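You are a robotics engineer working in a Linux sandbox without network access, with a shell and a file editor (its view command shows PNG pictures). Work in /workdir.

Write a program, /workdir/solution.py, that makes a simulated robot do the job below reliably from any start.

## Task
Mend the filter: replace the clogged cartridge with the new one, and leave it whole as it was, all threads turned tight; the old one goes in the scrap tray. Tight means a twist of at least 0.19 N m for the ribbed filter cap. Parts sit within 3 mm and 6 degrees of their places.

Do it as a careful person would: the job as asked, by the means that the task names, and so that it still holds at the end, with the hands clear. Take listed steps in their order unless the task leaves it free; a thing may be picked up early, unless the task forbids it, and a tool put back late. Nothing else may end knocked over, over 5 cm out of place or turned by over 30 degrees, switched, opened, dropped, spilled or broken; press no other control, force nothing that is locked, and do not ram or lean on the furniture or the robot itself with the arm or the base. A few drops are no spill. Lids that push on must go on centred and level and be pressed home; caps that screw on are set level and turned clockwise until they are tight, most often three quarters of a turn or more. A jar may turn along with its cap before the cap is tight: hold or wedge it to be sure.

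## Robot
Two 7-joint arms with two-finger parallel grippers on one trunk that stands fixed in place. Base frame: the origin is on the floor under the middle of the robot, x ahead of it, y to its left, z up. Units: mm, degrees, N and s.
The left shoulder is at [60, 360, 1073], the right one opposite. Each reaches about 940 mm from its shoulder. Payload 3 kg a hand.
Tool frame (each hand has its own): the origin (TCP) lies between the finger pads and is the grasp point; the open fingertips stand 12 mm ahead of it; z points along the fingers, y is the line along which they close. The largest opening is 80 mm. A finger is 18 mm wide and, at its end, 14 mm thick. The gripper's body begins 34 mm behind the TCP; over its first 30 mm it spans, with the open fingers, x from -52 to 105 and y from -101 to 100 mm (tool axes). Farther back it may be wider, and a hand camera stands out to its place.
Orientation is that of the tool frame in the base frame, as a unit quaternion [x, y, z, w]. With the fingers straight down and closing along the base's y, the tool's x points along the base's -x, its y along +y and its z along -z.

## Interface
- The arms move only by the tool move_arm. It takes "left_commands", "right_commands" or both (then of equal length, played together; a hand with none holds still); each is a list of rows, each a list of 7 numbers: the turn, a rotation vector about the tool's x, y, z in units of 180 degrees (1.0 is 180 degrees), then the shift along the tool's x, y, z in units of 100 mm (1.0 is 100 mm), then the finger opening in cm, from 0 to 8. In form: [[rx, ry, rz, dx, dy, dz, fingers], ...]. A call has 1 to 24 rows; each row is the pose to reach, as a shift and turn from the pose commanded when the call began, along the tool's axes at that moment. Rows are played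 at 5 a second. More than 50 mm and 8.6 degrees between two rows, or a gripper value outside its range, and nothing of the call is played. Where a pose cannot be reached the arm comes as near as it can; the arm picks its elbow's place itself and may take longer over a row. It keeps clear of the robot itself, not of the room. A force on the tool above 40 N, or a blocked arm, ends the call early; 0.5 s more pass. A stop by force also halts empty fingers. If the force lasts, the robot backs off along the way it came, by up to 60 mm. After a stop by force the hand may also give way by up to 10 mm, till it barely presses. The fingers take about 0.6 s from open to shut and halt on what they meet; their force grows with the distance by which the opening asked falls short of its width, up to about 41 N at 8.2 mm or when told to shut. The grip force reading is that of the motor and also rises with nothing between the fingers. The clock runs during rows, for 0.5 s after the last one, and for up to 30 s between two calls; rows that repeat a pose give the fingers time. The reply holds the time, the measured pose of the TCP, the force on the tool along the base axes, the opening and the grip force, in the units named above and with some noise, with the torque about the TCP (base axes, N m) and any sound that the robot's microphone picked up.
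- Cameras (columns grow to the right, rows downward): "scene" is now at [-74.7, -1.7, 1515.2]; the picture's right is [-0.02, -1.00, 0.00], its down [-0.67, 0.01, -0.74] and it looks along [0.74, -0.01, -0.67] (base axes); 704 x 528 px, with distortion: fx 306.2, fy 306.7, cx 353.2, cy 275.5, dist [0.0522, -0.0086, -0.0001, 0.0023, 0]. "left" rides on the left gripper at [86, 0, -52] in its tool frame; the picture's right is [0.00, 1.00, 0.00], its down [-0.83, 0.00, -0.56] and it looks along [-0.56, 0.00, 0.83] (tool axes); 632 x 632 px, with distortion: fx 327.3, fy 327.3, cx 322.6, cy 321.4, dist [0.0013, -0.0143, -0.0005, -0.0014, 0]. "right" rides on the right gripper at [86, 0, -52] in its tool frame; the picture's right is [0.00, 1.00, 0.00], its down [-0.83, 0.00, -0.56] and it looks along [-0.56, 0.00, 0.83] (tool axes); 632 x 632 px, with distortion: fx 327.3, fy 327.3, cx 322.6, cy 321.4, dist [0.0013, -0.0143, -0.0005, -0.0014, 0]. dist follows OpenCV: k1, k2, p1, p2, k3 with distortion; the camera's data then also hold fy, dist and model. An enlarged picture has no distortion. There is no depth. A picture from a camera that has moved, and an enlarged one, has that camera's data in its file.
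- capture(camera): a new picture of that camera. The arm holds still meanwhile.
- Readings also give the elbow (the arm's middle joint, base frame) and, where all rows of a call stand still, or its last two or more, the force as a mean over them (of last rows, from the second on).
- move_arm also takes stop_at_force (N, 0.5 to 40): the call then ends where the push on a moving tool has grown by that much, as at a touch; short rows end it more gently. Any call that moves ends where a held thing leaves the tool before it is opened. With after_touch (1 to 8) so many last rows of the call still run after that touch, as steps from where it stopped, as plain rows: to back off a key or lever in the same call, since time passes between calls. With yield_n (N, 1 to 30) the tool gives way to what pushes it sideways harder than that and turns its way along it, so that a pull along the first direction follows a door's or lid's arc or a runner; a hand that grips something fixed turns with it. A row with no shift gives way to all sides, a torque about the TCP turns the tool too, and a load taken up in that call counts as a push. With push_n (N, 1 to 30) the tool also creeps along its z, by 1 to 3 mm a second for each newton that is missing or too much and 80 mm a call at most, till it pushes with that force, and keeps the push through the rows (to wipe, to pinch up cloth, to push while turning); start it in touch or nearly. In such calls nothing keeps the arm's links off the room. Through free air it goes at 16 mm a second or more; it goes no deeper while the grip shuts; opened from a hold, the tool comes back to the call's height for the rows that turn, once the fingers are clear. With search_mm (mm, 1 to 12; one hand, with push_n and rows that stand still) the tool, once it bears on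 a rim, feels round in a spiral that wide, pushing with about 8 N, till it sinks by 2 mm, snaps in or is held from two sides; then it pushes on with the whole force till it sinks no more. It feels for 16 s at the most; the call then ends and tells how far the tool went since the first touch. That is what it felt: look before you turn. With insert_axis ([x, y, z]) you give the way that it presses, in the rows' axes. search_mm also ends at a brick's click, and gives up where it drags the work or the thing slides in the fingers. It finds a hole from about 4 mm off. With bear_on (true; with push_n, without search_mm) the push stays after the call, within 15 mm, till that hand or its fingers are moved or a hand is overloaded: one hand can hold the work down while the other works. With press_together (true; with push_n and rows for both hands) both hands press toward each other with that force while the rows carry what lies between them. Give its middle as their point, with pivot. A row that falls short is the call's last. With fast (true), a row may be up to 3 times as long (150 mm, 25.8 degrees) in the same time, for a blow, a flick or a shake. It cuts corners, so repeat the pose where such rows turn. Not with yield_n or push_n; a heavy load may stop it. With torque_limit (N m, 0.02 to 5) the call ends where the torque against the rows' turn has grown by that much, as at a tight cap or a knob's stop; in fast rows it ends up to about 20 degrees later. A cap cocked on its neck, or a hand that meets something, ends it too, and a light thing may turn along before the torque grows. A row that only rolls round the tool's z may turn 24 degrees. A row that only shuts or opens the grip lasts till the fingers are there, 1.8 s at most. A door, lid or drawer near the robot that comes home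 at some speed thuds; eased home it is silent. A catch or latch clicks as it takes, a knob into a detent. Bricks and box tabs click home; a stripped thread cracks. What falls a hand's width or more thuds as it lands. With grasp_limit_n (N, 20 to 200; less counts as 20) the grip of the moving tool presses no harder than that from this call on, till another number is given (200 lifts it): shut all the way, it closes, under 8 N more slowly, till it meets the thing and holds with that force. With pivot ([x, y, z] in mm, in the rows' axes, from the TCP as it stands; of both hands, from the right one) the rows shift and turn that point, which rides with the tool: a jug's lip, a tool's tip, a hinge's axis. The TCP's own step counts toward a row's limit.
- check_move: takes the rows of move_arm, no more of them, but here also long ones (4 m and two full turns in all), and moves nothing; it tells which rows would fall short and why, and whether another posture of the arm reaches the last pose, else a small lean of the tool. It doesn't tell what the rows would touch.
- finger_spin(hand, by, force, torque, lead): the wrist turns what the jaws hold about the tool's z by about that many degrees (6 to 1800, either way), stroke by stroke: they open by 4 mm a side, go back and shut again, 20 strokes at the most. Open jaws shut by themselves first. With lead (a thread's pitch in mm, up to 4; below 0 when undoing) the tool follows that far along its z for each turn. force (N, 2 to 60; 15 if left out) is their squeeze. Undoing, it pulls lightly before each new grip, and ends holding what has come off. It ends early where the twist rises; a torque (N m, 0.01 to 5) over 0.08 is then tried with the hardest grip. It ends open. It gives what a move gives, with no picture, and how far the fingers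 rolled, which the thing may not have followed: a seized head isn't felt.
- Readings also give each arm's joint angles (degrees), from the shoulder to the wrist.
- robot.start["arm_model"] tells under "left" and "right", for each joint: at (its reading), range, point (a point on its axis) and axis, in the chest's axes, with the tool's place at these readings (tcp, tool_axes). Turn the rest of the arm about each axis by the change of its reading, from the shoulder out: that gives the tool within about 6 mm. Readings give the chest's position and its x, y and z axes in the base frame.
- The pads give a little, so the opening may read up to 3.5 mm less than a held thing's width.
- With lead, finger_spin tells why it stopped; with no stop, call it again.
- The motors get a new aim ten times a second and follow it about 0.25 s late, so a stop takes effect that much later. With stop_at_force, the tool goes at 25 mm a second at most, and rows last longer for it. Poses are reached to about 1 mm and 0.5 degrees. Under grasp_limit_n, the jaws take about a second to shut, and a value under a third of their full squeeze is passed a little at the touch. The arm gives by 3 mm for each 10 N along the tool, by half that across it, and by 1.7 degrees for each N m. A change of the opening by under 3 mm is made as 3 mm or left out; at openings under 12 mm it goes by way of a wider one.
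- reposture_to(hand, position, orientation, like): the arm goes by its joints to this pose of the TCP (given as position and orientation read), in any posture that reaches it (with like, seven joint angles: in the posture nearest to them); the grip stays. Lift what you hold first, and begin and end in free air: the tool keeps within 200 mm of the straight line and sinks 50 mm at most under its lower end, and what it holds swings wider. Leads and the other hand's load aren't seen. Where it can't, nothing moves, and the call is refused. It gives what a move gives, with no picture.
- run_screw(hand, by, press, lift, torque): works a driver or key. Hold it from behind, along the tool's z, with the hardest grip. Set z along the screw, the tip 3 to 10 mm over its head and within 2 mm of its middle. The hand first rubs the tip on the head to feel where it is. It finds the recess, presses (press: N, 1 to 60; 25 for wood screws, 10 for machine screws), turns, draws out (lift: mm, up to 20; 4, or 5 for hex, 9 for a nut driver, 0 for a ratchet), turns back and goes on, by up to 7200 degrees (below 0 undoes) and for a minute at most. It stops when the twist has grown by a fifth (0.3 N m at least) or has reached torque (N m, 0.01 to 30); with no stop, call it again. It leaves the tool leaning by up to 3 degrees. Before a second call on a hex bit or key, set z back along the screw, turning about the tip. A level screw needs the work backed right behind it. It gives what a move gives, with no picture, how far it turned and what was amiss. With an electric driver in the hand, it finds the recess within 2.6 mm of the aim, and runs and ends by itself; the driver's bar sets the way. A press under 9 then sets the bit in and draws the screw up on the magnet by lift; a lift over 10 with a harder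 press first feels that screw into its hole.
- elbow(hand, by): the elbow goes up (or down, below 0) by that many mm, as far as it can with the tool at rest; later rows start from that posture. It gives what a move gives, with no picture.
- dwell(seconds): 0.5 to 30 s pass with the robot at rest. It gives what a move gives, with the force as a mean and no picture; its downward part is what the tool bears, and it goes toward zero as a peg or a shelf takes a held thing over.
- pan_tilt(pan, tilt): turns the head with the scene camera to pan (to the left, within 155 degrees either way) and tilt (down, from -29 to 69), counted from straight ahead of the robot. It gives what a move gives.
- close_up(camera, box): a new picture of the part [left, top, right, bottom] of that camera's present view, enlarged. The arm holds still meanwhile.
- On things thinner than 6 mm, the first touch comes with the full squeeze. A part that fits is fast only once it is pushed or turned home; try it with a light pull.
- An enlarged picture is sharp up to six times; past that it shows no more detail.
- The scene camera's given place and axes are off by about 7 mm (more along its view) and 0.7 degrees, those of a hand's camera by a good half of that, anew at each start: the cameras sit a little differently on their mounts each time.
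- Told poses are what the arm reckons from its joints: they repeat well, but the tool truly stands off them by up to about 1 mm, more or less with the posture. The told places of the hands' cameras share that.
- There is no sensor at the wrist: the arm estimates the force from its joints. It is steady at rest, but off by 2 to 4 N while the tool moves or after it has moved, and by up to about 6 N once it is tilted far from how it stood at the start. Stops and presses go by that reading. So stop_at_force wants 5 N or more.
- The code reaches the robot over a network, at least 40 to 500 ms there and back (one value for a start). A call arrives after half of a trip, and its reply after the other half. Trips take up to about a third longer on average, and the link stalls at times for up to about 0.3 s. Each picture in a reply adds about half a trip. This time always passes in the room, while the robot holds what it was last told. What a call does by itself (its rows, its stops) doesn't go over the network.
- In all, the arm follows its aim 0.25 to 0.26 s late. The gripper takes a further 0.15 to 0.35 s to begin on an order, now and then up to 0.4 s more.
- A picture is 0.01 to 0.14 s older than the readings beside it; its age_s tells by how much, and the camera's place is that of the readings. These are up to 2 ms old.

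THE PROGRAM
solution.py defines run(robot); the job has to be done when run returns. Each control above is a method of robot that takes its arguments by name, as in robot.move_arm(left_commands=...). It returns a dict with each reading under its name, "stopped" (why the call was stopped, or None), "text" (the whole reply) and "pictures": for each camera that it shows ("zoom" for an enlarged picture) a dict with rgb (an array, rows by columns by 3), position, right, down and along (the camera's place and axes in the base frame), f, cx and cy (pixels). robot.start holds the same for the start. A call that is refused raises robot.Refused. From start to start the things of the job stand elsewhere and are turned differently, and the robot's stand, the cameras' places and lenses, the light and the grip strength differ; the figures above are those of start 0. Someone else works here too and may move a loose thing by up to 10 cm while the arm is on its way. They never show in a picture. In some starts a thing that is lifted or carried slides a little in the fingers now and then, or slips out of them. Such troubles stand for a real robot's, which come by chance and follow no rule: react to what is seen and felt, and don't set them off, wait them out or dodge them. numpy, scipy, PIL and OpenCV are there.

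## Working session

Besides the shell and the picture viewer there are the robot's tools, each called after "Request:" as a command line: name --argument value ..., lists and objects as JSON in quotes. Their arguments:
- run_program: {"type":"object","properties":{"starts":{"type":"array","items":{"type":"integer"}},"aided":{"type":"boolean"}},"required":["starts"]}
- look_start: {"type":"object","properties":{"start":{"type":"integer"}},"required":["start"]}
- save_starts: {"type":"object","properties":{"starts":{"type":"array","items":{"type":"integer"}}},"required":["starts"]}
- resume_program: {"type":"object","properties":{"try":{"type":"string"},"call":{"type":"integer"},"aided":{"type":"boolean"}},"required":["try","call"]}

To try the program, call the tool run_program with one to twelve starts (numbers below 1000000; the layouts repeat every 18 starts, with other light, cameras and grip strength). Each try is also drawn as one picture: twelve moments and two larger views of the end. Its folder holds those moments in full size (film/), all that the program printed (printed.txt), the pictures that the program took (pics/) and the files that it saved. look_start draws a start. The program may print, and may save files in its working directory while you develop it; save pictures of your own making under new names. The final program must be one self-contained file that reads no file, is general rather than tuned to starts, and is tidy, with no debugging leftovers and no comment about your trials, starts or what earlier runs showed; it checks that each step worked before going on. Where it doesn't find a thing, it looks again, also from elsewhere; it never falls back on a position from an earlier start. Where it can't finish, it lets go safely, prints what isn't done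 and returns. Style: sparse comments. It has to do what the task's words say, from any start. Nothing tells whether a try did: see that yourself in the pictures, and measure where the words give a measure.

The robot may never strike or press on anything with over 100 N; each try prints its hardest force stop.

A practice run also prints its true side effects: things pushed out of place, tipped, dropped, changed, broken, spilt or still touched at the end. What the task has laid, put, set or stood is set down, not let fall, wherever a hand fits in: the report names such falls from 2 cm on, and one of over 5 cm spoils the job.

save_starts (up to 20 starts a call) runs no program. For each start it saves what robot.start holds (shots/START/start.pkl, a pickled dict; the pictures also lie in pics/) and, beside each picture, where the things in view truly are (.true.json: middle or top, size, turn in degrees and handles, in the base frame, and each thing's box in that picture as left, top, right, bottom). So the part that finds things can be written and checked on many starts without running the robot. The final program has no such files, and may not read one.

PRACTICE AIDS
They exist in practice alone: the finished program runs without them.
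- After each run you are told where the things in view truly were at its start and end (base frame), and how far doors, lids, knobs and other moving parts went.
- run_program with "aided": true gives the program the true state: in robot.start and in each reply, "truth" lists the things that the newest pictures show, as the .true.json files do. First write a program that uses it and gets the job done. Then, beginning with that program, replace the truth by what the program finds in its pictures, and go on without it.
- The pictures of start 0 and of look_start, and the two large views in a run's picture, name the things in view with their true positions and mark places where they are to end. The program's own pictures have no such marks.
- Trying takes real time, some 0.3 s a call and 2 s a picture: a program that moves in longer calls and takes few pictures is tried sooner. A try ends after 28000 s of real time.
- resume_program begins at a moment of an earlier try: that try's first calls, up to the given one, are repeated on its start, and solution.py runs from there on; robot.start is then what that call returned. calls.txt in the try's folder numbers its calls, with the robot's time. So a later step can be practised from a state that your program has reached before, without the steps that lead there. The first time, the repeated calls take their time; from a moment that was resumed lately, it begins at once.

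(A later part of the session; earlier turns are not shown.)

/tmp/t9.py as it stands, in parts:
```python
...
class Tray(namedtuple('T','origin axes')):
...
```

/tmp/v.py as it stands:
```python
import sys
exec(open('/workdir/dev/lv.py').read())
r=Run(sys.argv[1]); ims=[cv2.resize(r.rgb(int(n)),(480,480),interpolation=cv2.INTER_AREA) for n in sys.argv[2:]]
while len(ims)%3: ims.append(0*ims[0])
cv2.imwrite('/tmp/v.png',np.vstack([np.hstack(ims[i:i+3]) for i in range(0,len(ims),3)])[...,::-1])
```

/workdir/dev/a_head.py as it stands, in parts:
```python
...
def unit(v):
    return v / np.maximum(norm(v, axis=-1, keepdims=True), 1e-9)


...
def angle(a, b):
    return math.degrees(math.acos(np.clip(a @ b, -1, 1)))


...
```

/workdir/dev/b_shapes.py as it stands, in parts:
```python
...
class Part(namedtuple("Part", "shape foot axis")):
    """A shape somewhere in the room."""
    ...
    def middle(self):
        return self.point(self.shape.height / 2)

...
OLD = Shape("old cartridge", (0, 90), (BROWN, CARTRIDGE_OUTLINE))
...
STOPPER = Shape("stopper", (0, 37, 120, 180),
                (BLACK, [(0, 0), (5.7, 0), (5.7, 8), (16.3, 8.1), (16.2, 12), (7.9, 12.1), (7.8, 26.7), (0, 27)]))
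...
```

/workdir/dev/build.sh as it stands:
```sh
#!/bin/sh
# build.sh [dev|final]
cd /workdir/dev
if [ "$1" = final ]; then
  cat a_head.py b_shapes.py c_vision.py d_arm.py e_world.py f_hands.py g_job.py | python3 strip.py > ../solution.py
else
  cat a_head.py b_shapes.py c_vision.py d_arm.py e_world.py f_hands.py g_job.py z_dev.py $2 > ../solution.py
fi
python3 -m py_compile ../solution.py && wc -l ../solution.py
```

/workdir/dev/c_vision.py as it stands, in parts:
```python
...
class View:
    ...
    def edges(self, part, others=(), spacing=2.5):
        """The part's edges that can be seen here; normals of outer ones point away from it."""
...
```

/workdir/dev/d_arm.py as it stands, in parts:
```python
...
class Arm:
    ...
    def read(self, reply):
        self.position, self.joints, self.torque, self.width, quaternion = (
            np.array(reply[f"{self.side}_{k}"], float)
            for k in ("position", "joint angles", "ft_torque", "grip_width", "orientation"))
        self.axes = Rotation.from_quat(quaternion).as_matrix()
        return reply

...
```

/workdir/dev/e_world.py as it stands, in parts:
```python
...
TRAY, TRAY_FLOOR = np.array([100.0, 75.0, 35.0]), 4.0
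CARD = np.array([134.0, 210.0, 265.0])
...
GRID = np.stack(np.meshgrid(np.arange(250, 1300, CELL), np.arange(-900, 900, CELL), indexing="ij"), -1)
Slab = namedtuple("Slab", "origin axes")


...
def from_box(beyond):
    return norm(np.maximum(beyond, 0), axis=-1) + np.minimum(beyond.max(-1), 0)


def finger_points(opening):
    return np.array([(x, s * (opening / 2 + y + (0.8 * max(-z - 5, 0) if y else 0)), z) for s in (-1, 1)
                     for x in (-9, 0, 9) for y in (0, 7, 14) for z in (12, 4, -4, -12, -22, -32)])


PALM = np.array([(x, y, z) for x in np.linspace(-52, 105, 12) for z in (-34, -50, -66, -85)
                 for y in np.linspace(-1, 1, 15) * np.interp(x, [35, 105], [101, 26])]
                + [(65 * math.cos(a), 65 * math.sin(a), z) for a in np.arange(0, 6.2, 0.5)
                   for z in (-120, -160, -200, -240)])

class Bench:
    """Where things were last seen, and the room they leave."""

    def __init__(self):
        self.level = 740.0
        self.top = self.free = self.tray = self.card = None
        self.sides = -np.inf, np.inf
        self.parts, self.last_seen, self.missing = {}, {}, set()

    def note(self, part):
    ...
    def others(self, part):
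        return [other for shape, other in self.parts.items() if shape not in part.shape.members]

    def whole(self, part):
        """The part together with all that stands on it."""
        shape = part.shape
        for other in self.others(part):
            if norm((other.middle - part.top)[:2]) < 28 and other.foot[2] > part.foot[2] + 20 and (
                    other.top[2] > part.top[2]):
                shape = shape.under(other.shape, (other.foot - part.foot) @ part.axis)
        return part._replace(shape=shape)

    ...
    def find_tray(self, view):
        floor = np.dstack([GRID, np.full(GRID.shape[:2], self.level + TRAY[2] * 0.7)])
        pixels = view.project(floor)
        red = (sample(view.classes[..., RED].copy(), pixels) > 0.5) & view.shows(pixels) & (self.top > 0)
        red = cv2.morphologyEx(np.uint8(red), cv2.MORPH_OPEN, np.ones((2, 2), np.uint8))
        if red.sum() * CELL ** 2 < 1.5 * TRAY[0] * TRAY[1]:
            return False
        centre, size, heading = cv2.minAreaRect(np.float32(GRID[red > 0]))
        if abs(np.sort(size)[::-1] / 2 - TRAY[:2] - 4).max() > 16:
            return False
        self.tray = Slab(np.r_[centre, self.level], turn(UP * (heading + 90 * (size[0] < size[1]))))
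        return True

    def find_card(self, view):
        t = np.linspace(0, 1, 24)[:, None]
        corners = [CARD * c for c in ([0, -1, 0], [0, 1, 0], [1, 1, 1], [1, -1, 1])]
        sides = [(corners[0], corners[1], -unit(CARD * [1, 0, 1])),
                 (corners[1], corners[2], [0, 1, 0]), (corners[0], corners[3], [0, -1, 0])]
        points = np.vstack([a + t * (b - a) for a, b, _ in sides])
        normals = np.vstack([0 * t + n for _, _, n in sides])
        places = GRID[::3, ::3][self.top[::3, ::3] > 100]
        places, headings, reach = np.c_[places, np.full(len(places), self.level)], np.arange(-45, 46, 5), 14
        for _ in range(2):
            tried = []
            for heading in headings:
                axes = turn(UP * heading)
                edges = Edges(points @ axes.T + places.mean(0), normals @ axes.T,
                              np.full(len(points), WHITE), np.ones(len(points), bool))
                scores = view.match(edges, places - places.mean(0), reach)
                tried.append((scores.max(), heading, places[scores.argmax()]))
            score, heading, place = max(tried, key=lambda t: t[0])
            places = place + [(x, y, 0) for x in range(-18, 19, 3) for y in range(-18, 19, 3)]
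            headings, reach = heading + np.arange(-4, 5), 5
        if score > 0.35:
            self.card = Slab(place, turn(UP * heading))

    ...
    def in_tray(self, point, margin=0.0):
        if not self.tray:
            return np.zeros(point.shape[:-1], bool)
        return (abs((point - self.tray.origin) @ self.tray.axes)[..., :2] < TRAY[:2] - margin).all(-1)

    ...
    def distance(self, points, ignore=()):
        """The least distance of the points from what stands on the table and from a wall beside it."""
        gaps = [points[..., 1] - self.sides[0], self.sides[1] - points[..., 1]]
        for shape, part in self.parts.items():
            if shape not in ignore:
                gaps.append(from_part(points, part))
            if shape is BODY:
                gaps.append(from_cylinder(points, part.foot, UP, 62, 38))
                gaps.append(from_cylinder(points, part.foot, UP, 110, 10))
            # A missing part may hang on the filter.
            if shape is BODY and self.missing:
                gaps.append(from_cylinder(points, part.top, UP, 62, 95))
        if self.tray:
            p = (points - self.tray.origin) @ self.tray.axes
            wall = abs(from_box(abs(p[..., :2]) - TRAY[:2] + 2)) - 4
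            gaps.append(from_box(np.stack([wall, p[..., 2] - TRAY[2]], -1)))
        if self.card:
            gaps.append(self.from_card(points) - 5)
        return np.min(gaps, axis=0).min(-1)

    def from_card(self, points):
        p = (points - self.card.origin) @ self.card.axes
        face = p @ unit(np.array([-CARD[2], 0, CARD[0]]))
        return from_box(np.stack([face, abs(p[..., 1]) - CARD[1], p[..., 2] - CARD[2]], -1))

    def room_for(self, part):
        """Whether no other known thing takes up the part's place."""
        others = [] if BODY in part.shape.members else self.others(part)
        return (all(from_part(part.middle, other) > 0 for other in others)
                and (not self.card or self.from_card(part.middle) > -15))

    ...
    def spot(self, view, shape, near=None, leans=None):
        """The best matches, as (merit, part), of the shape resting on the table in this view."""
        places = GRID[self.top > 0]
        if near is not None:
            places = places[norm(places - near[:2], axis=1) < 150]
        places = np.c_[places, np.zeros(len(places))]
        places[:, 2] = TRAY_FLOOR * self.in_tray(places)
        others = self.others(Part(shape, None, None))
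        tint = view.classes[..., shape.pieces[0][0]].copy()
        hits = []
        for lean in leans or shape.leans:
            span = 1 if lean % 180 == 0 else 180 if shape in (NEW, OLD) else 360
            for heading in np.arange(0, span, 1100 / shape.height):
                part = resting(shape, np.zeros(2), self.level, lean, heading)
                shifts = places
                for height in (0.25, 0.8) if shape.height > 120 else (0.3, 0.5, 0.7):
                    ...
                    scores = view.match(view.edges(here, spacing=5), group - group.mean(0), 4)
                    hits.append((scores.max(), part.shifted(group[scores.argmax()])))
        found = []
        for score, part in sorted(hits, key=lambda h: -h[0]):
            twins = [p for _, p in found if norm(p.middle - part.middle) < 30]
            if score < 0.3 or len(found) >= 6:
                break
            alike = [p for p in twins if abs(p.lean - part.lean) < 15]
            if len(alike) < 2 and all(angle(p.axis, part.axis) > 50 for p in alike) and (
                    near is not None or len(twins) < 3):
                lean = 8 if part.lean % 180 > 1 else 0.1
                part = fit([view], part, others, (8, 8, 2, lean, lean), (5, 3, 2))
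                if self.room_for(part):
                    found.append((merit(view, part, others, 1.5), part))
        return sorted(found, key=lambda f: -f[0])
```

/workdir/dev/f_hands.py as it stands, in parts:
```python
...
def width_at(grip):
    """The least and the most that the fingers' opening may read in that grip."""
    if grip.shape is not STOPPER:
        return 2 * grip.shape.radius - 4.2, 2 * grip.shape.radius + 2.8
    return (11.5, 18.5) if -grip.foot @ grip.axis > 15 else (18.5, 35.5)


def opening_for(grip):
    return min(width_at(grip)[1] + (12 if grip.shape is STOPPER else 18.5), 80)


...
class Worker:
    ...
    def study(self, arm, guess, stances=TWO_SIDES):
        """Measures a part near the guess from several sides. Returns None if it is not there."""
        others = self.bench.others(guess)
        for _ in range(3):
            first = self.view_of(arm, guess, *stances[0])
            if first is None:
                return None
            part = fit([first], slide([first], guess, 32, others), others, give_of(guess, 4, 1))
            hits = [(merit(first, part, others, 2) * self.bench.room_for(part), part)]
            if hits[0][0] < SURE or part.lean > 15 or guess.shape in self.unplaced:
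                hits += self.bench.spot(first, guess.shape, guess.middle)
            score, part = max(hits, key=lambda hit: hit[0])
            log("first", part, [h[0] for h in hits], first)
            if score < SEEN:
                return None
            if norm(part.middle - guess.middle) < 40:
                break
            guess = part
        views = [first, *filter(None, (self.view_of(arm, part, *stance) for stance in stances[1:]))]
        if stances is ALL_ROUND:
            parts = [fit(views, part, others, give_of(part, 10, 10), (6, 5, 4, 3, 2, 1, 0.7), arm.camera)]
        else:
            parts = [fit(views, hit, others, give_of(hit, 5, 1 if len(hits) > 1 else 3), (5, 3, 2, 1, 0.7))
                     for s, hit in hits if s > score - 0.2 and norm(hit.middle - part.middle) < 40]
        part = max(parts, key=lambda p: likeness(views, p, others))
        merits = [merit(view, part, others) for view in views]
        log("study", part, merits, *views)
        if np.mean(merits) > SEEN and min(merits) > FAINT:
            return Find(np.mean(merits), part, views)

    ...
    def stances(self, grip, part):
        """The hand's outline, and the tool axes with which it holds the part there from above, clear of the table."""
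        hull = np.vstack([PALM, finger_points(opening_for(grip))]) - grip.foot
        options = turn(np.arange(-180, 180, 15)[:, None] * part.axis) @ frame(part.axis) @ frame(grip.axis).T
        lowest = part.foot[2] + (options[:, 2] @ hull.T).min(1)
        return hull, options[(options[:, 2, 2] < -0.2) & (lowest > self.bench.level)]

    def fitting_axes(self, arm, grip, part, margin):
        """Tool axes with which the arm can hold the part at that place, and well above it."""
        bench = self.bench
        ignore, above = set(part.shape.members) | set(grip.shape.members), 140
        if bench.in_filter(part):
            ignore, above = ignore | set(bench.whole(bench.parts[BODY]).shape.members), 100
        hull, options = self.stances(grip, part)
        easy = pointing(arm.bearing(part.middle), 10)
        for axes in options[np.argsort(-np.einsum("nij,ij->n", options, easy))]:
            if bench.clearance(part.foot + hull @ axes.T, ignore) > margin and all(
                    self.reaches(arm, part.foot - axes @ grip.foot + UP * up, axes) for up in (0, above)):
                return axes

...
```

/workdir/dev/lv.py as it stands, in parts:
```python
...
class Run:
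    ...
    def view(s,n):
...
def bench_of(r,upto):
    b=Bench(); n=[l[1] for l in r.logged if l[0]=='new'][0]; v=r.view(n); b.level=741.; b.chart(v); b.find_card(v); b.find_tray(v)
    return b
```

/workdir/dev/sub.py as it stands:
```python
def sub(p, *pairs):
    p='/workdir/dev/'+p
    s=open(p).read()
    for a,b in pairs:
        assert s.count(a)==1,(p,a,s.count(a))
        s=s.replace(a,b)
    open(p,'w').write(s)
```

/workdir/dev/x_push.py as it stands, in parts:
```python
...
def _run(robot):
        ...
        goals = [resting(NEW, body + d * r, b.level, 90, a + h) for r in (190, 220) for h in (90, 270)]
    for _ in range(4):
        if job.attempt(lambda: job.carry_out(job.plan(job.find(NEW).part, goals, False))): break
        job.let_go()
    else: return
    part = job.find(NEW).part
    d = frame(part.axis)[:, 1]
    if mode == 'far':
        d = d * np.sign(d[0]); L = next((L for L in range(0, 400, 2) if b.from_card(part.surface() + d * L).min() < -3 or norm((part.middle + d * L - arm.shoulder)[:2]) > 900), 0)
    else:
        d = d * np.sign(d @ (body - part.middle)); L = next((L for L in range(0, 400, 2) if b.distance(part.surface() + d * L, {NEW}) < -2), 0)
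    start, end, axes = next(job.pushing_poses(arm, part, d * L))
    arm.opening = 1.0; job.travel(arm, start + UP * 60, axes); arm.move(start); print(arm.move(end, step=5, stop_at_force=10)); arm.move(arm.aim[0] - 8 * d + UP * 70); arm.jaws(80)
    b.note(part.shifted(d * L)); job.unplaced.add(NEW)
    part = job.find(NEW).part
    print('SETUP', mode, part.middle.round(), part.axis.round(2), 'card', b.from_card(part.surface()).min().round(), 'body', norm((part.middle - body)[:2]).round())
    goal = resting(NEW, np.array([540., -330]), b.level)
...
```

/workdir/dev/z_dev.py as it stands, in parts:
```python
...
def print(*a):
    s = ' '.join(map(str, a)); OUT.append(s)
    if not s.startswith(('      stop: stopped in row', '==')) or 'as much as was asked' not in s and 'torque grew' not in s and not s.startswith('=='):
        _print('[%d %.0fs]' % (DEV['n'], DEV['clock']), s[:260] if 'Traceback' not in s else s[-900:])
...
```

```bash
cd /workdir/dev; python3 - <<'E'
import re
exec(open('sub.py').read())
sub('e_world.py',('''Slab = namedtuple("Slab", "origin axes")
''',''),
('''class Bench:
''','''class Tray(namedtuple("Tray", "origin axes")):
    def distance(self, points):
        p = (points - self.origin) @ self.axes
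        wall = abs(from_box(abs(p[..., :2]) - TRAY[:2] + 2)) - 4
        return from_box(np.stack([wall, p[..., 2] - TRAY[2]], -1))

    def contains(self, points):
        return self.distance(points) < -1


class Card(namedtuple("Card", "origin axes")):
    def distance(self, points):
        p = (points - self.origin) @ self.axes
        face = p @ unit(np.array([-CARD[2], 0, CARD[0]]))
        return from_box(np.stack([face, abs(p[..., 1]) - CARD[1], p[..., 2] - CARD[2]], -1))


class Bench:
'''),
('''    def whole(self, part):
''','''    def screens(self, part):
        """All that may hide some of the part."""
        return self.others(part) + ([self.tray] if self.tray else [])

    def whole(self, part):
'''),
("self.tray = Slab(","self.tray = Tray("),("self.card = Slab(","self.card = Card("),
('''            p = (points - self.tray.origin) @ self.tray.axes
            wall = abs(from_box(abs(p[..., :2]) - TRAY[:2] + 2)) - 4
            gaps.append(from_box(np.stack([wall, p[..., 2] - TRAY[2]], -1)))
''','''            gaps.append(self.tray.distance(points))
'''),
("gaps.append(self.from_card(points) - 5)","gaps.append(self.card.distance(points) - 5)"),
('''    def from_card(self, points):
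        p = (points - self.card.origin) @ self.card.axes
        face = p @ unit(np.array([-CARD[2], 0, CARD[0]]))
        return from_box(np.stack([face, abs(p[..., 1]) - CARD[1], p[..., 2] - CARD[2]], -1))

''',''),
("self.from_card(part.middle)","self.card.distance(part.middle)"),
("others = self.others(Part(shape, None, None))","others = self.screens(Part(shape, None, None))"))
s=open('f_hands.py').read()
s=s.replace("self.bench.others(","self.bench.screens(")
open('f_hands.py','w').write(s)
s=open('g_job.py').read()
s=s.replace("self.bench.others(","self.bench.screens(")
open('g_job.py','w').write(s)
sub('f_hands.py',("hull = np.vstack([PALM, finger_points(opening_for(grip))]) - grip.foot","hull = np.vstack([PALM, finger_points(opening_for(grip)), finger_points(width_at(grip)[0])]) - grip.foot"),
("shape.members), 100","shape.members), 120"))
s=open('x_push.py').read().replace('b.from_card(','b.card.distance(');open('x_push.py','w').write(s)
E
grep -n "Slab\|from_card" *.py /tmp/e7.py; cat > /tmp/t10.py <<'E'
exec(open('/workdir/dev/lv.py').read())
for d in sorted(glob.glob('/workdir/runs/034_start*')):
    r=Run(d); b=bench_of(r,0); old=None
    for tag,n,cam,err,jaws,mem,foot,axis in r.logged:
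        if mem[0][0]=='old cartridge' and tag=='study': old=Part(OLD,foot,axis)
        if mem[0][0]=='stopper' and tag=='first' and b.in_tray(foot,-20):
            v=r.view(n); b.parts={OLD:old}; p=Part(STOPPER,foot,axis)
            out=[]
            for scr in (b.others,lambda p:Bench.screens(b,p)):
                b.screens=scr; t=time.time(); h=b.spot(v,STOPPER,p.middle)
                out.append(' '.join('%.2f %s %.0f*'%(s,q.middle[:2].round(),q.lean) for s,q in h[:3])+' %.1fs'%(time.time()-t))
            print(d[-8:],n,'wall %.0f'%b.tray.distance(p.middle),'\n   ',out[0],'\n   ',out[1])
E
python3 /tmp/t10.py
```

```text
/tmp/e7.py:22:        n+=1; t0=time.time(); s='%s %s lean %d tray %d dbody %d dcard %d:'%(d[-8:],np.int32(part.middle),lean,b.in_tray(place),norm((part.middle-body.foot)[:2]),b.from_card(part.surface()).min())
4_start3 233 wall -4 
    0.80 [716. 167.] 180* 0.76 [715. 167.] 37* 0.51 [716. 160.] 0* 0.6s 
    0.00 [715. 160.] 37* 0.00 [720. 160.] 120* 0.00 [715. 160.] 120* 0.7s
4_start3 238 wall 8 
    0.52 [659. 170.] 36* 0.52 [757. 183.] 180* 0.38 [654. 171.] 120* 0.3s 
    0.53 [757. 183.] 180* 0.45 [661. 170.] 39* 0.43 [654. 171.] 121* 0.4s
4_start3 250 wall 11 
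    0.00 [655. 265.] 120* 0.00 [655. 265.] 0* 0.00 [660. 265.] 180* 0.3s 
    0.00 [655. 265.] 120* 0.00 [655. 265.] 0* 0.00 [660. 265.] 180* 0.3s
4_start3 264 wall 0 
    0.00 [665. 265.] 180* 0.00 [665. 265.] 37* 0.00 [665. 265.] 120* 0.3s 
    0.00 [665. 265.] 180* 0.00 [665. 265.] 37* 0.00 [665. 265.] 120* 0.4s
4_start3 273 wall 8 
    0.00 [655. 265.] 37* 0.00 [655. 265.] 120* 0.00 [655. 265.] 0* 0.3s 
    0.00 [655. 265.] 37* 0.00 [655. 265.] 120* 0.00 [655. 265.] 0* 0.4s
```

```bash
cd /workdir/dev; sed -i 's/b.from_card(/b.card.distance(/' /tmp/e7.py; python3 - <<'E'
exec(open('sub.py').read())
sub('e_world.py',('''            if len(alike) < 2 and all(angle(p.axis, part.axis) > 50 for p in alike) and (
                    near is not None or len(twins) < 3):
''','''            if (len(alike) < 2 and all(angle(p.axis, part.axis) > 50 for p in alike)
                    and (near is not None or len(twins) < 3)
                    and view.edges(part, others, 5).outer.sum() > view.edges(part, (), 5).outer.sum() / 3):
'''))
E
python3 /tmp/t10.py; sed -i 's#034_start\*#02[0-2]_start*#' /tmp/t10.py; python3 /tmp/t10.py | head -60
```

```text
4_start3 233 wall -4 
    0.80 [716. 167.] 180* 0.76 [715. 167.] 37* 0.51 [716. 160.] 0* 0.6s 
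    0.51 [760. 186.] 115* 0.43 [760. 185.] 38* 0.42 [656.  91.] 37* 0.8s
4_start3 238 wall 8 
    0.60 [756. 184.] 38* 0.52 [659. 170.] 36* 0.52 [757. 183.] 180* 0.4s 
    0.64 [756. 184.] 39* 0.53 [757. 183.] 180* 0.45 [661. 170.] 39* 0.4s
4_start3 250 wall 11 
    0.52 [757. 183.] 180* 0.44 [755. 180.] 0* 0.40 [654. 170.] 33* 0.4s 
    0.61 [757. 183.] 180* 0.46 [755. 180.] 0* 0.43 [653. 170.] 34* 0.5s
4_start3 264 wall 0 
    0.61 [757. 181.] 122* 0.59 [758. 183.] 180* 0.48 [755. 180.] 0* 0.4s 
    0.63 [758. 183.] 180* 0.61 [757. 181.] 121* 0.50 [755. 180.] 0* 0.5s
4_start3 273 wall 8 
    0.55 [757. 183.] 180* 0.43 [780. 169.] 36* 0.41 [655. 171.] 33* 0.4s 
    0.57 [757. 183.] 180* 0.43 [654. 170.] 32* 0.42 [779. 169.] 37* 0.5s
start110 153 wall 17 
    0.58 [777. 269.] 35* 0.52 [775. 266.] 119* 0.52 [777. 270.] 180* 0.4s 
    0.58 [777. 269.] 35* 0.55 [777. 270.] 180* 0.52 [775. 266.] 119* 0.4s
start113 227 wall 37 
    0.76 [544. 233.] 120* 0.67 [548. 233.] 32* 0.66 [546. 233.] 35* 0.9s 
    0.76 [544. 233.] 120* 0.67 [548. 233.] 32* 0.66 [546. 233.] 35* 0.9s
start113 239 wall 36 
    0.60 [545. 232.] 130* 0.60 [548. 234.] 36* 0.59 [545. 234.] 119* 0.5s 
    0.60 [545. 232.] 130* 0.60 [548. 234.] 36* 0.59 [545. 234.] 119* 0.6s
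start113 248 wall 35 
    0.60 [545. 232.] 127* 0.58 [543. 234.] 38* 0.54 [546. 232.] 37* 1.0s 
    0.60 [545. 232.] 127* 0.58 [543. 234.] 38* 0.54 [546. 232.] 37* 1.0s
start113 273 wall 35 
    0.62 [543. 234.] 39* 0.61 [544. 233.] 128* 0.56 [546. 234.] 34* 0.6s 
    0.62 [543. 234.] 39* 0.61 [544. 233.] 128* 0.56 [546. 234.] 34* 0.7s
start113 318 wall 35 
    0.59 [541. 234.] 37* 0.58 [545. 233.] 126* 0.55 [548. 233.] 37* 1.0s 
    0.59 [541. 234.] 37* 0.58 [545. 233.] 126* 0.55 [548. 233.] 37* 1.0s
start113 343 wall 35 
    0.65 [544. 235.] 34* 0.64 [543. 234.] 40* 0.62 [544. 232.] 129* 0.7s 
    0.65 [544. 235.] 34* 0.64 [543. 234.] 40* 0.62 [544. 232.] 129* 0.7s
start113 388 wall 35 
    0.64 [542. 233.] 124* 0.62 [546. 235.] 31* 0.60 [546. 233.] 126* 0.9s 
    0.64 [542. 233.] 124* 0.62 [546. 235.] 31* 0.60 [546. 233.] 126* 1.0s
start113 413 wall 35 
    0.75 [544. 234.] 122* 0.66 [545. 232.] 40* 0.64 [543. 234.] 40* 0.7s 
    0.75 [544. 234.] 122* 0.66 [545. 232.] 40* 0.64 [543. 234.] 40* 0.7s
start113 458 wall 35 
    0.59 [542. 232.] 37* 0.58 [544. 233.] 124* 0.57 [546. 234.] 180* 0.9s 
    0.59 [542. 232.] 37* 0.58 [544. 233.] 124* 0.57 [546. 234.] 180* 1.0s
start113 483 wall 35 
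    0.66 [545. 233.] 38* 0.63 [545. 233.] 128* 0.63 [543. 234.] 40* 0.7s 
    0.66 [545. 233.] 38* 0.63 [545. 233.] 128* 0.63 [543. 234.] 40* 0.7s
start113 528 wall 36 
    0.61 [545. 232.] 128* 0.60 [542. 233.] 36* 0.52 [548. 233.] 37* 1.0s 
    0.61 [545. 232.] 128* 0.60 [542. 233.] 36* 0.52 [548. 233.] 37* 1.0s
start113 553 wall 35 
    0.76 [544. 233.] 123* 0.63 [543. 234.] 40* 0.58 [546. 235.] 35* 0.7s 
    0.76 [544. 233.] 123* 0.63 [543. 234.] 40* 0.58 [546. 235.] 35* 0.7s
start113 598 wall 35 
    0.63 [542. 233.] 37* 0.62 [545. 233.] 126* 0.55 [548. 233.] 37* 0.9s 
    0.63 [542. 233.] 37* 0.62 [545. 233.] 126* 0.55 [548. 233.] 37* 1.0s
start113 623 wall 35 
    0.65 [545. 234.] 127* 0.62 [543. 234.] 39* 0.62 [545. 234.] 33* 0.6s 
    0.65 [545. 234.] 127* 0.62 [543. 234.] 39* 0.62 [545. 234.] 33* 0.7s
```

```bash
cd /workdir/dev; cat > x_cfg.py <<'E'

DROP_SHAPES = [('stopper', False), ('stopper', False), ('old cartridge', False), ('old cartridge', False), ('new cartridge', False)]
DROP_CALLS = [0, 1, 1, 2]
E
awk 'length>120{print FILENAME": "FNR}' [a-g]_*.py; ./build.sh dev "x_cfg.py x_drop.py"
```

```text
1653 ../solution.py
```

Request:
run_program --starts '[0,3,9,14,15,16,17,1,4,10,5,12]'

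```text
start 0: the program ran to its end; ended at 785 s after 364 calls; force stops 0; side effects: none; picture: runs/035_start0/film.png
truly, at the start (base frame, mm): washer filter body middle [741.0, -124.0, 802.0], turned -112.0 degrees; cartridge middle [674.0, -344.0, 794.0], turned -13.0 degrees; ribbed filter cap middle [741.0, -124.0, 882.0], turned -112.0 degrees; clogged cartridge middle [741.0, -124.0, 837.0], turned -112.0 degrees; scrap tray top [670.0, 260.0, 744.0], turned -90.0 degrees; scrap tray middle [670.0, 260.0, 757.0], turned -90.0 degrees
truly, at the end (base frame, mm): washer filter body middle [741.0, -125.0, 802.0], turned -112.0 degrees; cartridge middle [741.0, -124.0, 837.0], turned 3.0 degrees; ribbed filter cap middle [741.0, -125.0, 882.0], turned -117.0 degrees; clogged cartridge middle [673.0, 261.0, 798.0], turned -89.0 degrees; scrap tray top [670.0, 260.0, 744.0], turned -90.0 degrees
[206 431s] TEST DROP ('stopper', False) [672. 262. 902.]
[206 431s] Trouble: the stopper slipped out of the fingers.
[364 785s] The filter is mended.
[364 785s] cpu 24 clock 784.9 MB 398

start 3: the program ran to its end; ended at 704 s after 376 calls; force stops 0; side effects: none; picture: runs/035_start3/film.png
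truly, at the start (base frame, mm): washer filter body middle [759.0, -148.0, 802.0], turned -152.0 degrees; cartridge middle [719.0, -304.0, 794.0], turned 58.0 degrees; ribbed filter cap middle [759.0, -148.0, 882.0], turned -152.0 degrees; clogged cartridge middle [759.0, -148.0, 837.0], turned -152.0 degrees; scrap tray top [720.0, 260.0, 744.0], turned -90.0 degrees; scrap tray middle [720.0, 260.0, 757.0], turned -90.0 degrees
truly, at the end (base frame, mm): washer filter body middle [759.0, -149.0, 802.0], turned -153.0 degrees; cartridge middle [759.0, -149.0, 837.0], turned 71.0 degrees; ribbed filter cap middle [759.0, -149.0, 882.0], turned -122.0 degrees; clogged cartridge middle [717.0, 265.0, 798.0], turned -129.0 degrees; scrap tray top [720.0, 260.0, 744.0], turned -90.0 degrees
[177 324s] TEST DROP ('new cartridge', False) [ 720. -304.  888.]
[177 324s] Trouble: the new cartridge slipped out of the fingers.
[376 704s] The filter is mended.
[376 704s] cpu 23 clock 704.0 MB 398

start 9: the program ran to its end; ended at 1128 s after 584 calls; force stops 0; side effects: filter plug on the floor; filter clogged was dropped, not set down; picture: runs/035_start9/film.png
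truly, at the start (base frame, mm): washer filter body middle [807.0, -108.0, 802.0], turned -63.0 degrees; cartridge middle [664.0, -138.0, 794.0], turned 28.0 degrees; ribbed filter cap middle [807.0, -108.0, 882.0], turned -63.0 degrees; clogged cartridge middle [807.0, -108.0, 837.0], turned -63.0 degrees; scrap tray top [770.0, 360.0, 744.0], turned -90.0 degrees; scrap tray middle [770.0, 360.0, 757.0], turned -90.0 degrees
truly, at the end (base frame, mm): washer filter body middle [807.0, -109.0, 802.0], turned -63.0 degrees; cartridge middle [664.0, -138.0, 794.0], turned 28.0 degrees; cartridge stopper middle [371.0, -117.0, 13.0], turned -109.0 degrees; ribbed filter cap middle [761.0, -300.0, 773.0], turned -70.0 degrees; clogged cartridge middle [587.0, 304.0, 756.0], turned 113.0 degrees; scrap tray top [770.0, 360.0, 744.0], turned -90.0 degrees
[136 261s] TEST DROP ('old cartridge', False) [801. -19. 996.]
[136 261s] Trouble: the old cartridge slipped out of the fingers.
[219 416s] Trouble: the stopper is nowhere to be seen.
[279 532s] Trouble: the stopper is nowhere to be seen.
[339 648s] Trouble: the stopper is nowhere to be seen.
[399 764s] Trouble: the stopper is nowhere to be seen.
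[459 879s] Trouble: the stopper is nowhere to be seen.
[519 997s] Trouble: the stopper is nowhere to be seen.
[579 1117s] Trouble: the stopper is nowhere to be seen.
[584 1128s] Not done: find dropped parts, scrap old, insert new, insert stopper, put cap on, tighten, check.
[584 1128s] cpu 159 clock 1127.5 MB 398

start 14: the program ran to its end; ended at 706 s after 378 calls; force stops 0; side effects: none; picture: runs/035_start14/film.png
truly, at the start (base frame, mm): washer filter body middle [655.0, 52.0, 802.0], turned -103.0 degrees; cartridge middle [605.0, -134.0, 794.0], turned -36.0 degrees; ribbed filter cap middle [655.0, 52.0, 882.0], turned -103.0 degrees; clogged cartridge middle [655.0, 52.0, 837.0], turned -103.0 degrees; scrap tray top [670.0, 310.0, 744.0], turned -90.0 degrees; scrap tray middle [670.0, 310.0, 757.0], turned -90.0 degrees
truly, at the end (base frame, mm): washer filter body middle [655.0, 51.0, 802.0], turned -103.0 degrees; cartridge middle [655.0, 51.0, 837.0], turned -28.0 degrees; ribbed filter cap middle [655.0, 51.0, 882.0], turned -54.0 degrees; clogged cartridge middle [673.0, 312.0, 798.0], turned -79.0 degrees; scrap tray top [670.0, 310.0, 744.0], turned -90.0 degrees; scrap tray middle [670.0, 310.0, 757.0], turned -90.0 degrees
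[136 252s] TEST DROP ('old cartridge', False) [672. 312. 867.]
[136 252s] Trouble: the old cartridge slipped out of the fingers.
[378 706s] The filter is mended.
[378 706s] cpu 23 clock 706.1 MB 398

start 15: the program ran to its end; ended at 688 s after 360 calls; force stops 0; side effects: none; picture: runs/035_start15/film.png
truly, at the start (base frame, mm): washer filter body middle [638.0, -130.0, 802.0], turned -72.0 degrees; cartridge middle [505.0, -172.0, 794.0], turned -9.0 degrees; ribbed filter cap middle [638.0, -130.0, 882.0], turned -72.0 degrees; clogged cartridge middle [638.0, -130.0, 837.0], turned -72.0 degrees; scrap tray top [620.0, 210.0, 744.0], turned -90.0 degrees; scrap tray middle [620.0, 210.0, 757.0], turned -90.0 degrees
truly, at the end (base frame, mm): washer filter body middle [638.0, -130.0, 802.0], turned -72.0 degrees; cartridge middle [638.0, -130.0, 837.0], turned -11.0 degrees; ribbed filter cap middle [638.0, -130.0, 882.0], turned -77.0 degrees; clogged cartridge middle [616.0, 220.0, 798.0], turned -39.0 degrees; scrap tray top [620.0, 210.0, 744.0], turned -90.0 degrees; scrap tray middle [620.0, 210.0, 757.0], turned -90.0 degrees
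[204 382s] TEST DROP ('stopper', False) [617. 220. 929.]
[204 382s] Trouble: the stopper slipped out of the fingers.
[360 688s] The filter is mended.
[360 688s] cpu 23 clock 688.3 MB 398

start 16: the program ran to its end; ended at 707 s after 400 calls; force stops 0; side effects: none; picture: runs/035_start16/film.png
truly, at the start (base frame, mm): washer filter body middle [790.0, -137.0, 802.0], turned -141.0 degrees; cartridge middle [633.0, -98.0, 794.0], turned -146.0 degrees; ribbed filter cap middle [790.0, -137.0, 882.0], turned -141.0 degrees; clogged cartridge middle [790.0, -137.0, 837.0], turned -141.0 degrees; scrap tray top [720.0, 210.0, 744.0], turned -90.0 degrees; scrap tray middle [720.0, 210.0, 757.0], turned -90.0 degrees
truly, at the end (base frame, mm): washer filter body middle [790.0, -137.0, 802.0], turned -141.0 degrees; cartridge middle [790.0, -137.0, 837.0], turned -154.0 degrees; cartridge stopper middle [673.0, 212.0, 757.0], turned -180.0 degrees; ribbed filter cap middle [730.0, -330.0, 773.0], turned -163.0 degrees; clogged cartridge middle [726.0, 221.0, 761.0], turned -180.0 degrees; scrap tray top [720.0, 210.0, 744.0], turned -90.0 degrees
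[132 231s] TEST DROP ('old cartridge', False) [782. -98. 998.]
[132 231s] Trouble: the old cartridge slipped out of the fingers.
[274 481s] Trouble: the stopper cannot be gripped where it is.
[294 516s] Trouble: the stopper cannot be gripped where it is.
[314 552s] Trouble: the stopper cannot be gripped where it is.
[334 588s] Trouble: the stopper cannot be gripped where it is.
[354 624s] Trouble: the stopper cannot be gripped where it is.
[374 660s] Trouble: the stopper cannot be gripped where it is.
[394 696s] Trouble: the stopper cannot be gripped where it is.
[400 707s] Not done: insert stopper, put cap on, tighten, check.
[400 707s] cpu 56 clock 707.0 MB 398

start 17: the program ran to its end; ended at 761 s after 363 calls; force stops 0; side effects: none; picture: runs/035_start17/film.png
truly, at the start (base frame, mm): washer filter body middle [711.0, 54.0, 802.0], turned -82.0 degrees; cartridge middle [665.0, -172.0, 794.0], turned -38.0 degrees; ribbed filter cap middle [711.0, 54.0, 882.0], turned -82.0 degrees; clogged cartridge middle [711.0, 54.0, 837.0], turned -82.0 degrees; scrap tray top [720.0, 360.0, 744.0], turned -90.0 degrees; scrap tray middle [720.0, 360.0, 757.0], turned -90.0 degrees
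truly, at the end (base frame, mm): washer filter body middle [711.0, 54.0, 802.0], turned -82.0 degrees; cartridge middle [711.0, 54.0, 837.0], turned -19.0 degrees; ribbed filter cap middle [711.0, 54.0, 882.0], turned -82.0 degrees; clogged cartridge middle [725.0, 365.0, 798.0], turned -51.0 degrees; scrap tray top [720.0, 360.0, 744.0], turned -90.0 degrees
[204 420s] TEST DROP ('stopper', False) [725. 365. 920.]
[204 420s] Trouble: the stopper slipped out of the fingers.
[363 761s] The filter is mended.
[363 761s] cpu 23 clock 761.0 MB 398

start 1: the program ran to its end; ended at 766 s after 409 calls; force stops 0; side effects: none; picture: runs/035_start1/film.png
truly, at the start (base frame, mm): washer filter body middle [578.0, -100.0, 802.0], turned -73.0 degrees; cartridge middle [604.0, -290.0, 794.0], turned -173.0 degrees; ribbed filter cap middle [578.0, -100.0, 882.0], turned -73.0 degrees; clogged cartridge middle [578.0, -100.0, 837.0], turned -73.0 degrees; scrap tray top [620.0, 260.0, 744.0], turned -90.0 degrees; scrap tray middle [620.0, 260.0, 757.0], turned -90.0 degrees
truly, at the end (base frame, mm): washer filter body middle [578.0, -100.0, 802.0], turned -73.0 degrees; cartridge middle [579.0, -100.0, 837.0], turned 11.0 degrees; ribbed filter cap middle [578.0, -100.0, 882.0], turned -41.0 degrees; clogged cartridge middle [621.0, 270.0, 798.0], turned -53.0 degrees; scrap tray top [620.0, 260.0, 744.0], turned -90.0 degrees; scrap tray middle [620.0, 260.0, 757.0], turned -90.0 degrees
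[172 316s] TEST DROP ('new cartridge', False) [ 579. -118.  999.]
[172 316s] Trouble: the new cartridge slipped out of the fingers.
[213 388s] Trouble: the filter has moved.
[409 766s] The filter is mended.
[409 766s] cpu 26 clock 765.5 MB 402

start 4: the program ran to its end; ended at 644 s after 363 calls; force stops 0; side effects: none; picture: runs/035_start4/film.png
truly, at the start (base frame, mm): washer filter body middle [751.0, 17.0, 802.0], turned -137.0 degrees; cartridge middle [592.0, -7.0, 794.0], turned -3.0 degrees; ribbed filter cap middle [751.0, 17.0, 882.0], turned -137.0 degrees; clogged cartridge middle [751.0, 17.0, 837.0], turned -137.0 degrees; scrap tray top [720.0, 310.0, 744.0], turned -90.0 degrees; scrap tray middle [720.0, 310.0, 757.0], turned -90.0 degrees
truly, at the end (base frame, mm): washer filter body middle [751.0, 17.0, 802.0], turned -137.0 degrees; cartridge middle [751.0, 17.0, 837.0], turned 9.0 degrees; ribbed filter cap middle [751.0, 17.0, 882.0], turned -127.0 degrees; clogged cartridge middle [725.0, 317.0, 798.0], turned -109.0 degrees; scrap tray top [720.0, 310.0, 744.0], turned -90.0 degrees
[204 353s] TEST DROP ('stopper', False) [724. 318. 920.]
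[204 353s] Trouble: the stopper slipped out of the fingers.
[363 644s] The filter is mended.
[363 644s] cpu 23 clock 644.2 MB 399

start 10: the program ran to its end; ended at 653 s after 362 calls; force stops 0; side effects: none; picture: runs/035_start10/film.png
truly, at the start (base frame, mm): washer filter body middle [738.0, 26.0, 802.0], turned -122.0 degrees; cartridge middle [886.0, -87.0, 794.0], turned -103.0 degrees; ribbed filter cap middle [738.0, 26.0, 882.0], turned -122.0 degrees; clogged cartridge middle [738.0, 26.0, 837.0], turned -122.0 degrees; scrap tray top [670.0, 360.0, 744.0], turned -90.0 degrees; scrap tray middle [670.0, 360.0, 757.0], turned -90.0 degrees
truly, at the end (base frame, mm): washer filter body middle [738.0, 27.0, 802.0], turned -121.0 degrees; cartridge middle [738.0, 27.0, 837.0], turned -96.0 degrees; ribbed filter cap middle [738.0, 27.0, 882.0], turned -144.0 degrees; clogged cartridge middle [670.0, 370.0, 798.0], turned -91.0 degrees; scrap tray top [670.0, 360.0, 744.0], turned -90.0 degrees; scrap tray middle [670.0, 360.0, 757.0], turned -90.0 degrees
[203 360s] TEST DROP ('stopper', False) [670. 370. 919.]
[203 360s] Trouble: the stopper slipped out of the fingers.
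[362 653s] The filter is mended.
[362 653s] cpu 23 clock 653.3 MB 403

start 5: the program ran to its end; ended at 657 s after 356 calls; force stops 0; side effects: none; picture: runs/035_start5/film.png
truly, at the start (base frame, mm): washer filter body middle [643.0, -162.0, 802.0], turned -126.0 degrees; cartridge middle [483.0, -85.0, 794.0], turned 154.0 degrees; ribbed filter cap middle [643.0, -162.0, 882.0], turned -126.0 degrees; clogged cartridge middle [643.0, -162.0, 837.0], turned -126.0 degrees; scrap tray top [570.0, 210.0, 744.0], turned -90.0 degrees; scrap tray middle [570.0, 210.0, 757.0], turned -90.0 degrees
truly, at the end (base frame, mm): washer filter body middle [643.0, -162.0, 802.0], turned -126.0 degrees; cartridge middle [643.0, -162.0, 837.0], turned 147.0 degrees; ribbed filter cap middle [643.0, -162.0, 882.0], turned -131.0 degrees; clogged cartridge middle [567.0, 217.0, 798.0], turned -101.0 degrees; scrap tray top [570.0, 210.0, 744.0], turned -90.0 degrees; scrap tray middle [570.0, 210.0, 757.0], turned -90.0 degrees
[136 240s] TEST DROP ('old cartridge', False) [ 643. -164.  905.]
[136 240s] Trouble: the old cartridge slipped out of the fingers.
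[356 657s] The filter is mended.
[356 657s] cpu 21 clock 657.0 MB 398

start 12: the program ran to its end; ended at 672 s after 362 calls; force stops 0; side effects: none; picture: runs/035_start12/film.png
truly, at the start (base frame, mm): washer filter body middle [689.0, -165.0, 802.0], turned -15.0 degrees; cartridge middle [515.0, -397.0, 794.0], turned -129.0 degrees; ribbed filter cap middle [689.0, -165.0, 882.0], turned -15.0 degrees; clogged cartridge middle [689.0, -165.0, 837.0], turned -15.0 degrees; scrap tray top [620.0, 210.0, 744.0], turned -90.0 degrees; scrap tray middle [620.0, 210.0, 757.0], turned -90.0 degrees; filter leaflet middle [928.0, -9.0, 873.0], turned -90.0 degrees
truly, at the end (base frame, mm): washer filter body middle [689.0, -165.0, 802.0], turned -15.0 degrees; cartridge middle [689.0, -166.0, 837.0], turned -104.0 degrees; ribbed filter cap middle [689.0, -165.0, 882.0], turned -29.0 degrees; clogged cartridge middle [623.0, 212.0, 798.0], turned 10.0 degrees; scrap tray top [620.0, 210.0, 744.0], turned -90.0 degrees; scrap tray middle [620.0, 210.0, 757.0], turned -90.0 degrees
[138 254s] TEST DROP ('old cartridge', False) [ 688. -166.  999.]
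[138 254s] Trouble: the old cartridge slipped out of the fingers.
[362 672s] The filter is mended.
[362 672s] cpu 23 clock 671.5 MB 398
```

```bash
cd /workdir; awk '$1>=130 && $1<=295 || /Trouble/' runs/035_start16/log.txt | grep -v sighted | cut -c1-150 | head -64; python3 /tmp/v.py runs/035_start16 $(awk '$1>=255 && $1<=274 && /first|study/{print $1}' runs/035_start16/log.txt | tail -3)
```

```text
Trouble: the old cartridge slipped out of the fingers.
141  248s first   filter [ 789. -136.  803.] 0* [0.8]
144  253s study   filter [ 790. -137.  804.] 0* [0.79 0.7 ]
144  253s seated  stopper [ 781. -141.  887.] 0* [  0.19  -8.1   -4.3  -11.42]
144  253s seated  old car [ 789. -136.  839.] 1* [ 0.02 -0.35  0.76  0.07]
144  253s FIND_DROPPED_PARTS 
147  258s first   old car [757. -30. 759.] 95* [0.52 0.72 0.44 0.43]
151  262s first   old car [757. -34. 760.] 98* [0.77 0.64 0.43 0.37 0.3 ]
151  262s study   old car [757. -34. 762.] 97* [0.77]
154  264s first   old car [758. -34. 763.] 98* [0.78 0.65 0.43 0.36]
154  264s study   old car [758. -34. 763.] 98* [0.77]
154  264s seated  stopper [744.  23. 755.] 98* [ 0.01 -0.1  -0.16 -0.08]
154  264s seated  stopper [771. -91. 771.] 82* [ 0.03 -0.23  0.4   0.02]
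166  284s first   stopper [672. 212. 758.] 119* [0.61 0.58 0.55 0.54 0.45 0.35 0.33]
169  289s study   stopper [672. 211. 757.] 119* [0.6 0.7]
178  304s first   filter [ 789. -138.  802.] 0* [0.66]
181  309s study   filter [ 789. -137.  803.] 0* [0.64 0.7 ]
181  309s SCRAP_OLD 
188  324s first   old car [757. -34. 764.] 98* [0.79 0.63 0.45 0.31]
191  329s study   old car [758. -35. 766.] 100* [0.78 0.8 ]
200  347s there   old car [757. -35. 766.] 99* [ 0.8  -0.45 -0.67 -0.73]
202  353s closed  32.2
209  367s held    old car [725. 219. 886.] 90* [ 0.79 -0.83 -0.98 -1.61]
209  367s bare    [60. 63.]
211  370s held    old car [725. 220. 786.] 90* [ 0.77  0.33 -0.19  0.16]
214  376s lowered old car [725. 220. 760.] 90* [ 0.33 -0.38 -1.66]
217  379s there   old car [726. 219. 760.] 90* [ 0.79  0.38 -0.31  0.02]
224  393s first   filter [ 790. -137.  803.] 0* [0.78]
227  398s study   filter [ 790. -137.  803.] 0* [0.76 0.69]
227  398s INSERT_NEW 
230  403s first   new car [632. -98. 795.] 0* [0.8]
233  408s study   new car [633. -98. 795.] 0* [0.8 0.8]
236  409s there   new car [633. -98. 795.] 0* [0.8  0.38 0.07 0.06]
238  415s closed  32.5
244  426s held    new car [ 790. -137.  956.] 1* [ 0.71  0.88 -0.15 -0.58]
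246  427s held    new car [ 789. -136.  932.] 0* [ 0.72 -0.23  0.68  0.18]
246  427s there   filter [ 790. -137.  803.] 0* [ 0.67 -0.14  0.15 -0.04]
249  437s lowered new car [ 790. -136.  838.] 0* [0.49 0.39 0.35]
259  455s first   filter+ [ 789. -138.  802.] 0* [0.68]
262  460s study   filter+ [ 789. -137.  803.] 0* [0.65 0.68]
262  460s seated  new car [ 790. -137.  837.] 0* [ 0.67  0.34 -0.32  0.11]
262  460s INSERT_STOPPER 
265  465s first   stopper [672. 211. 757.] 118* [0.62 0.57 0.56 0.52 0.35 0.34 0.21]
268  470s study   stopper [672. 211. 758.] 119* [0.62 0.65]
271  476s first   old car [725. 220. 760.] 91* [0.78 0.78 0.36]
274  481s study   old car [725. 220. 761.] 91* [0.75 0.78]
Trouble: the stopper cannot be gripped where it is.
279  491s first   filter+ [ 789. -138.  802.] 0* [0.68]
282  496s study   filter+ [ 789. -137.  803.] 0* [0.65 0.68]
282  496s seated  new car [ 789. -137.  838.] 0* [ 0.67  0.01 -0.11 -0.18]
282  496s INSERT_STOPPER 
285  500s first   stopper [672. 212. 757.] 118* [0.63 0.57 0.56 0.52 0.38 0.36 0.2 ]
288  506s study   stopper [672. 212. 757.] 118* [0.64 0.63]
291  512s first   old car [725. 220. 760.] 89* [0.79 0.77 0.36]
294  516s study   old car [725. 220. 761.] 90* [0.75 0.8 ]
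Trouble: the stopper cannot be gripped where it is.
Trouble: the stopper cannot be gripped where it is.
Trouble: the stopper cannot be gripped where it is.
Trouble: the stopper cannot be gripped where it is.
Trouble: the stopper cannot be gripped where it is.
Trouble: the stopper cannot be gripped where it is.
```

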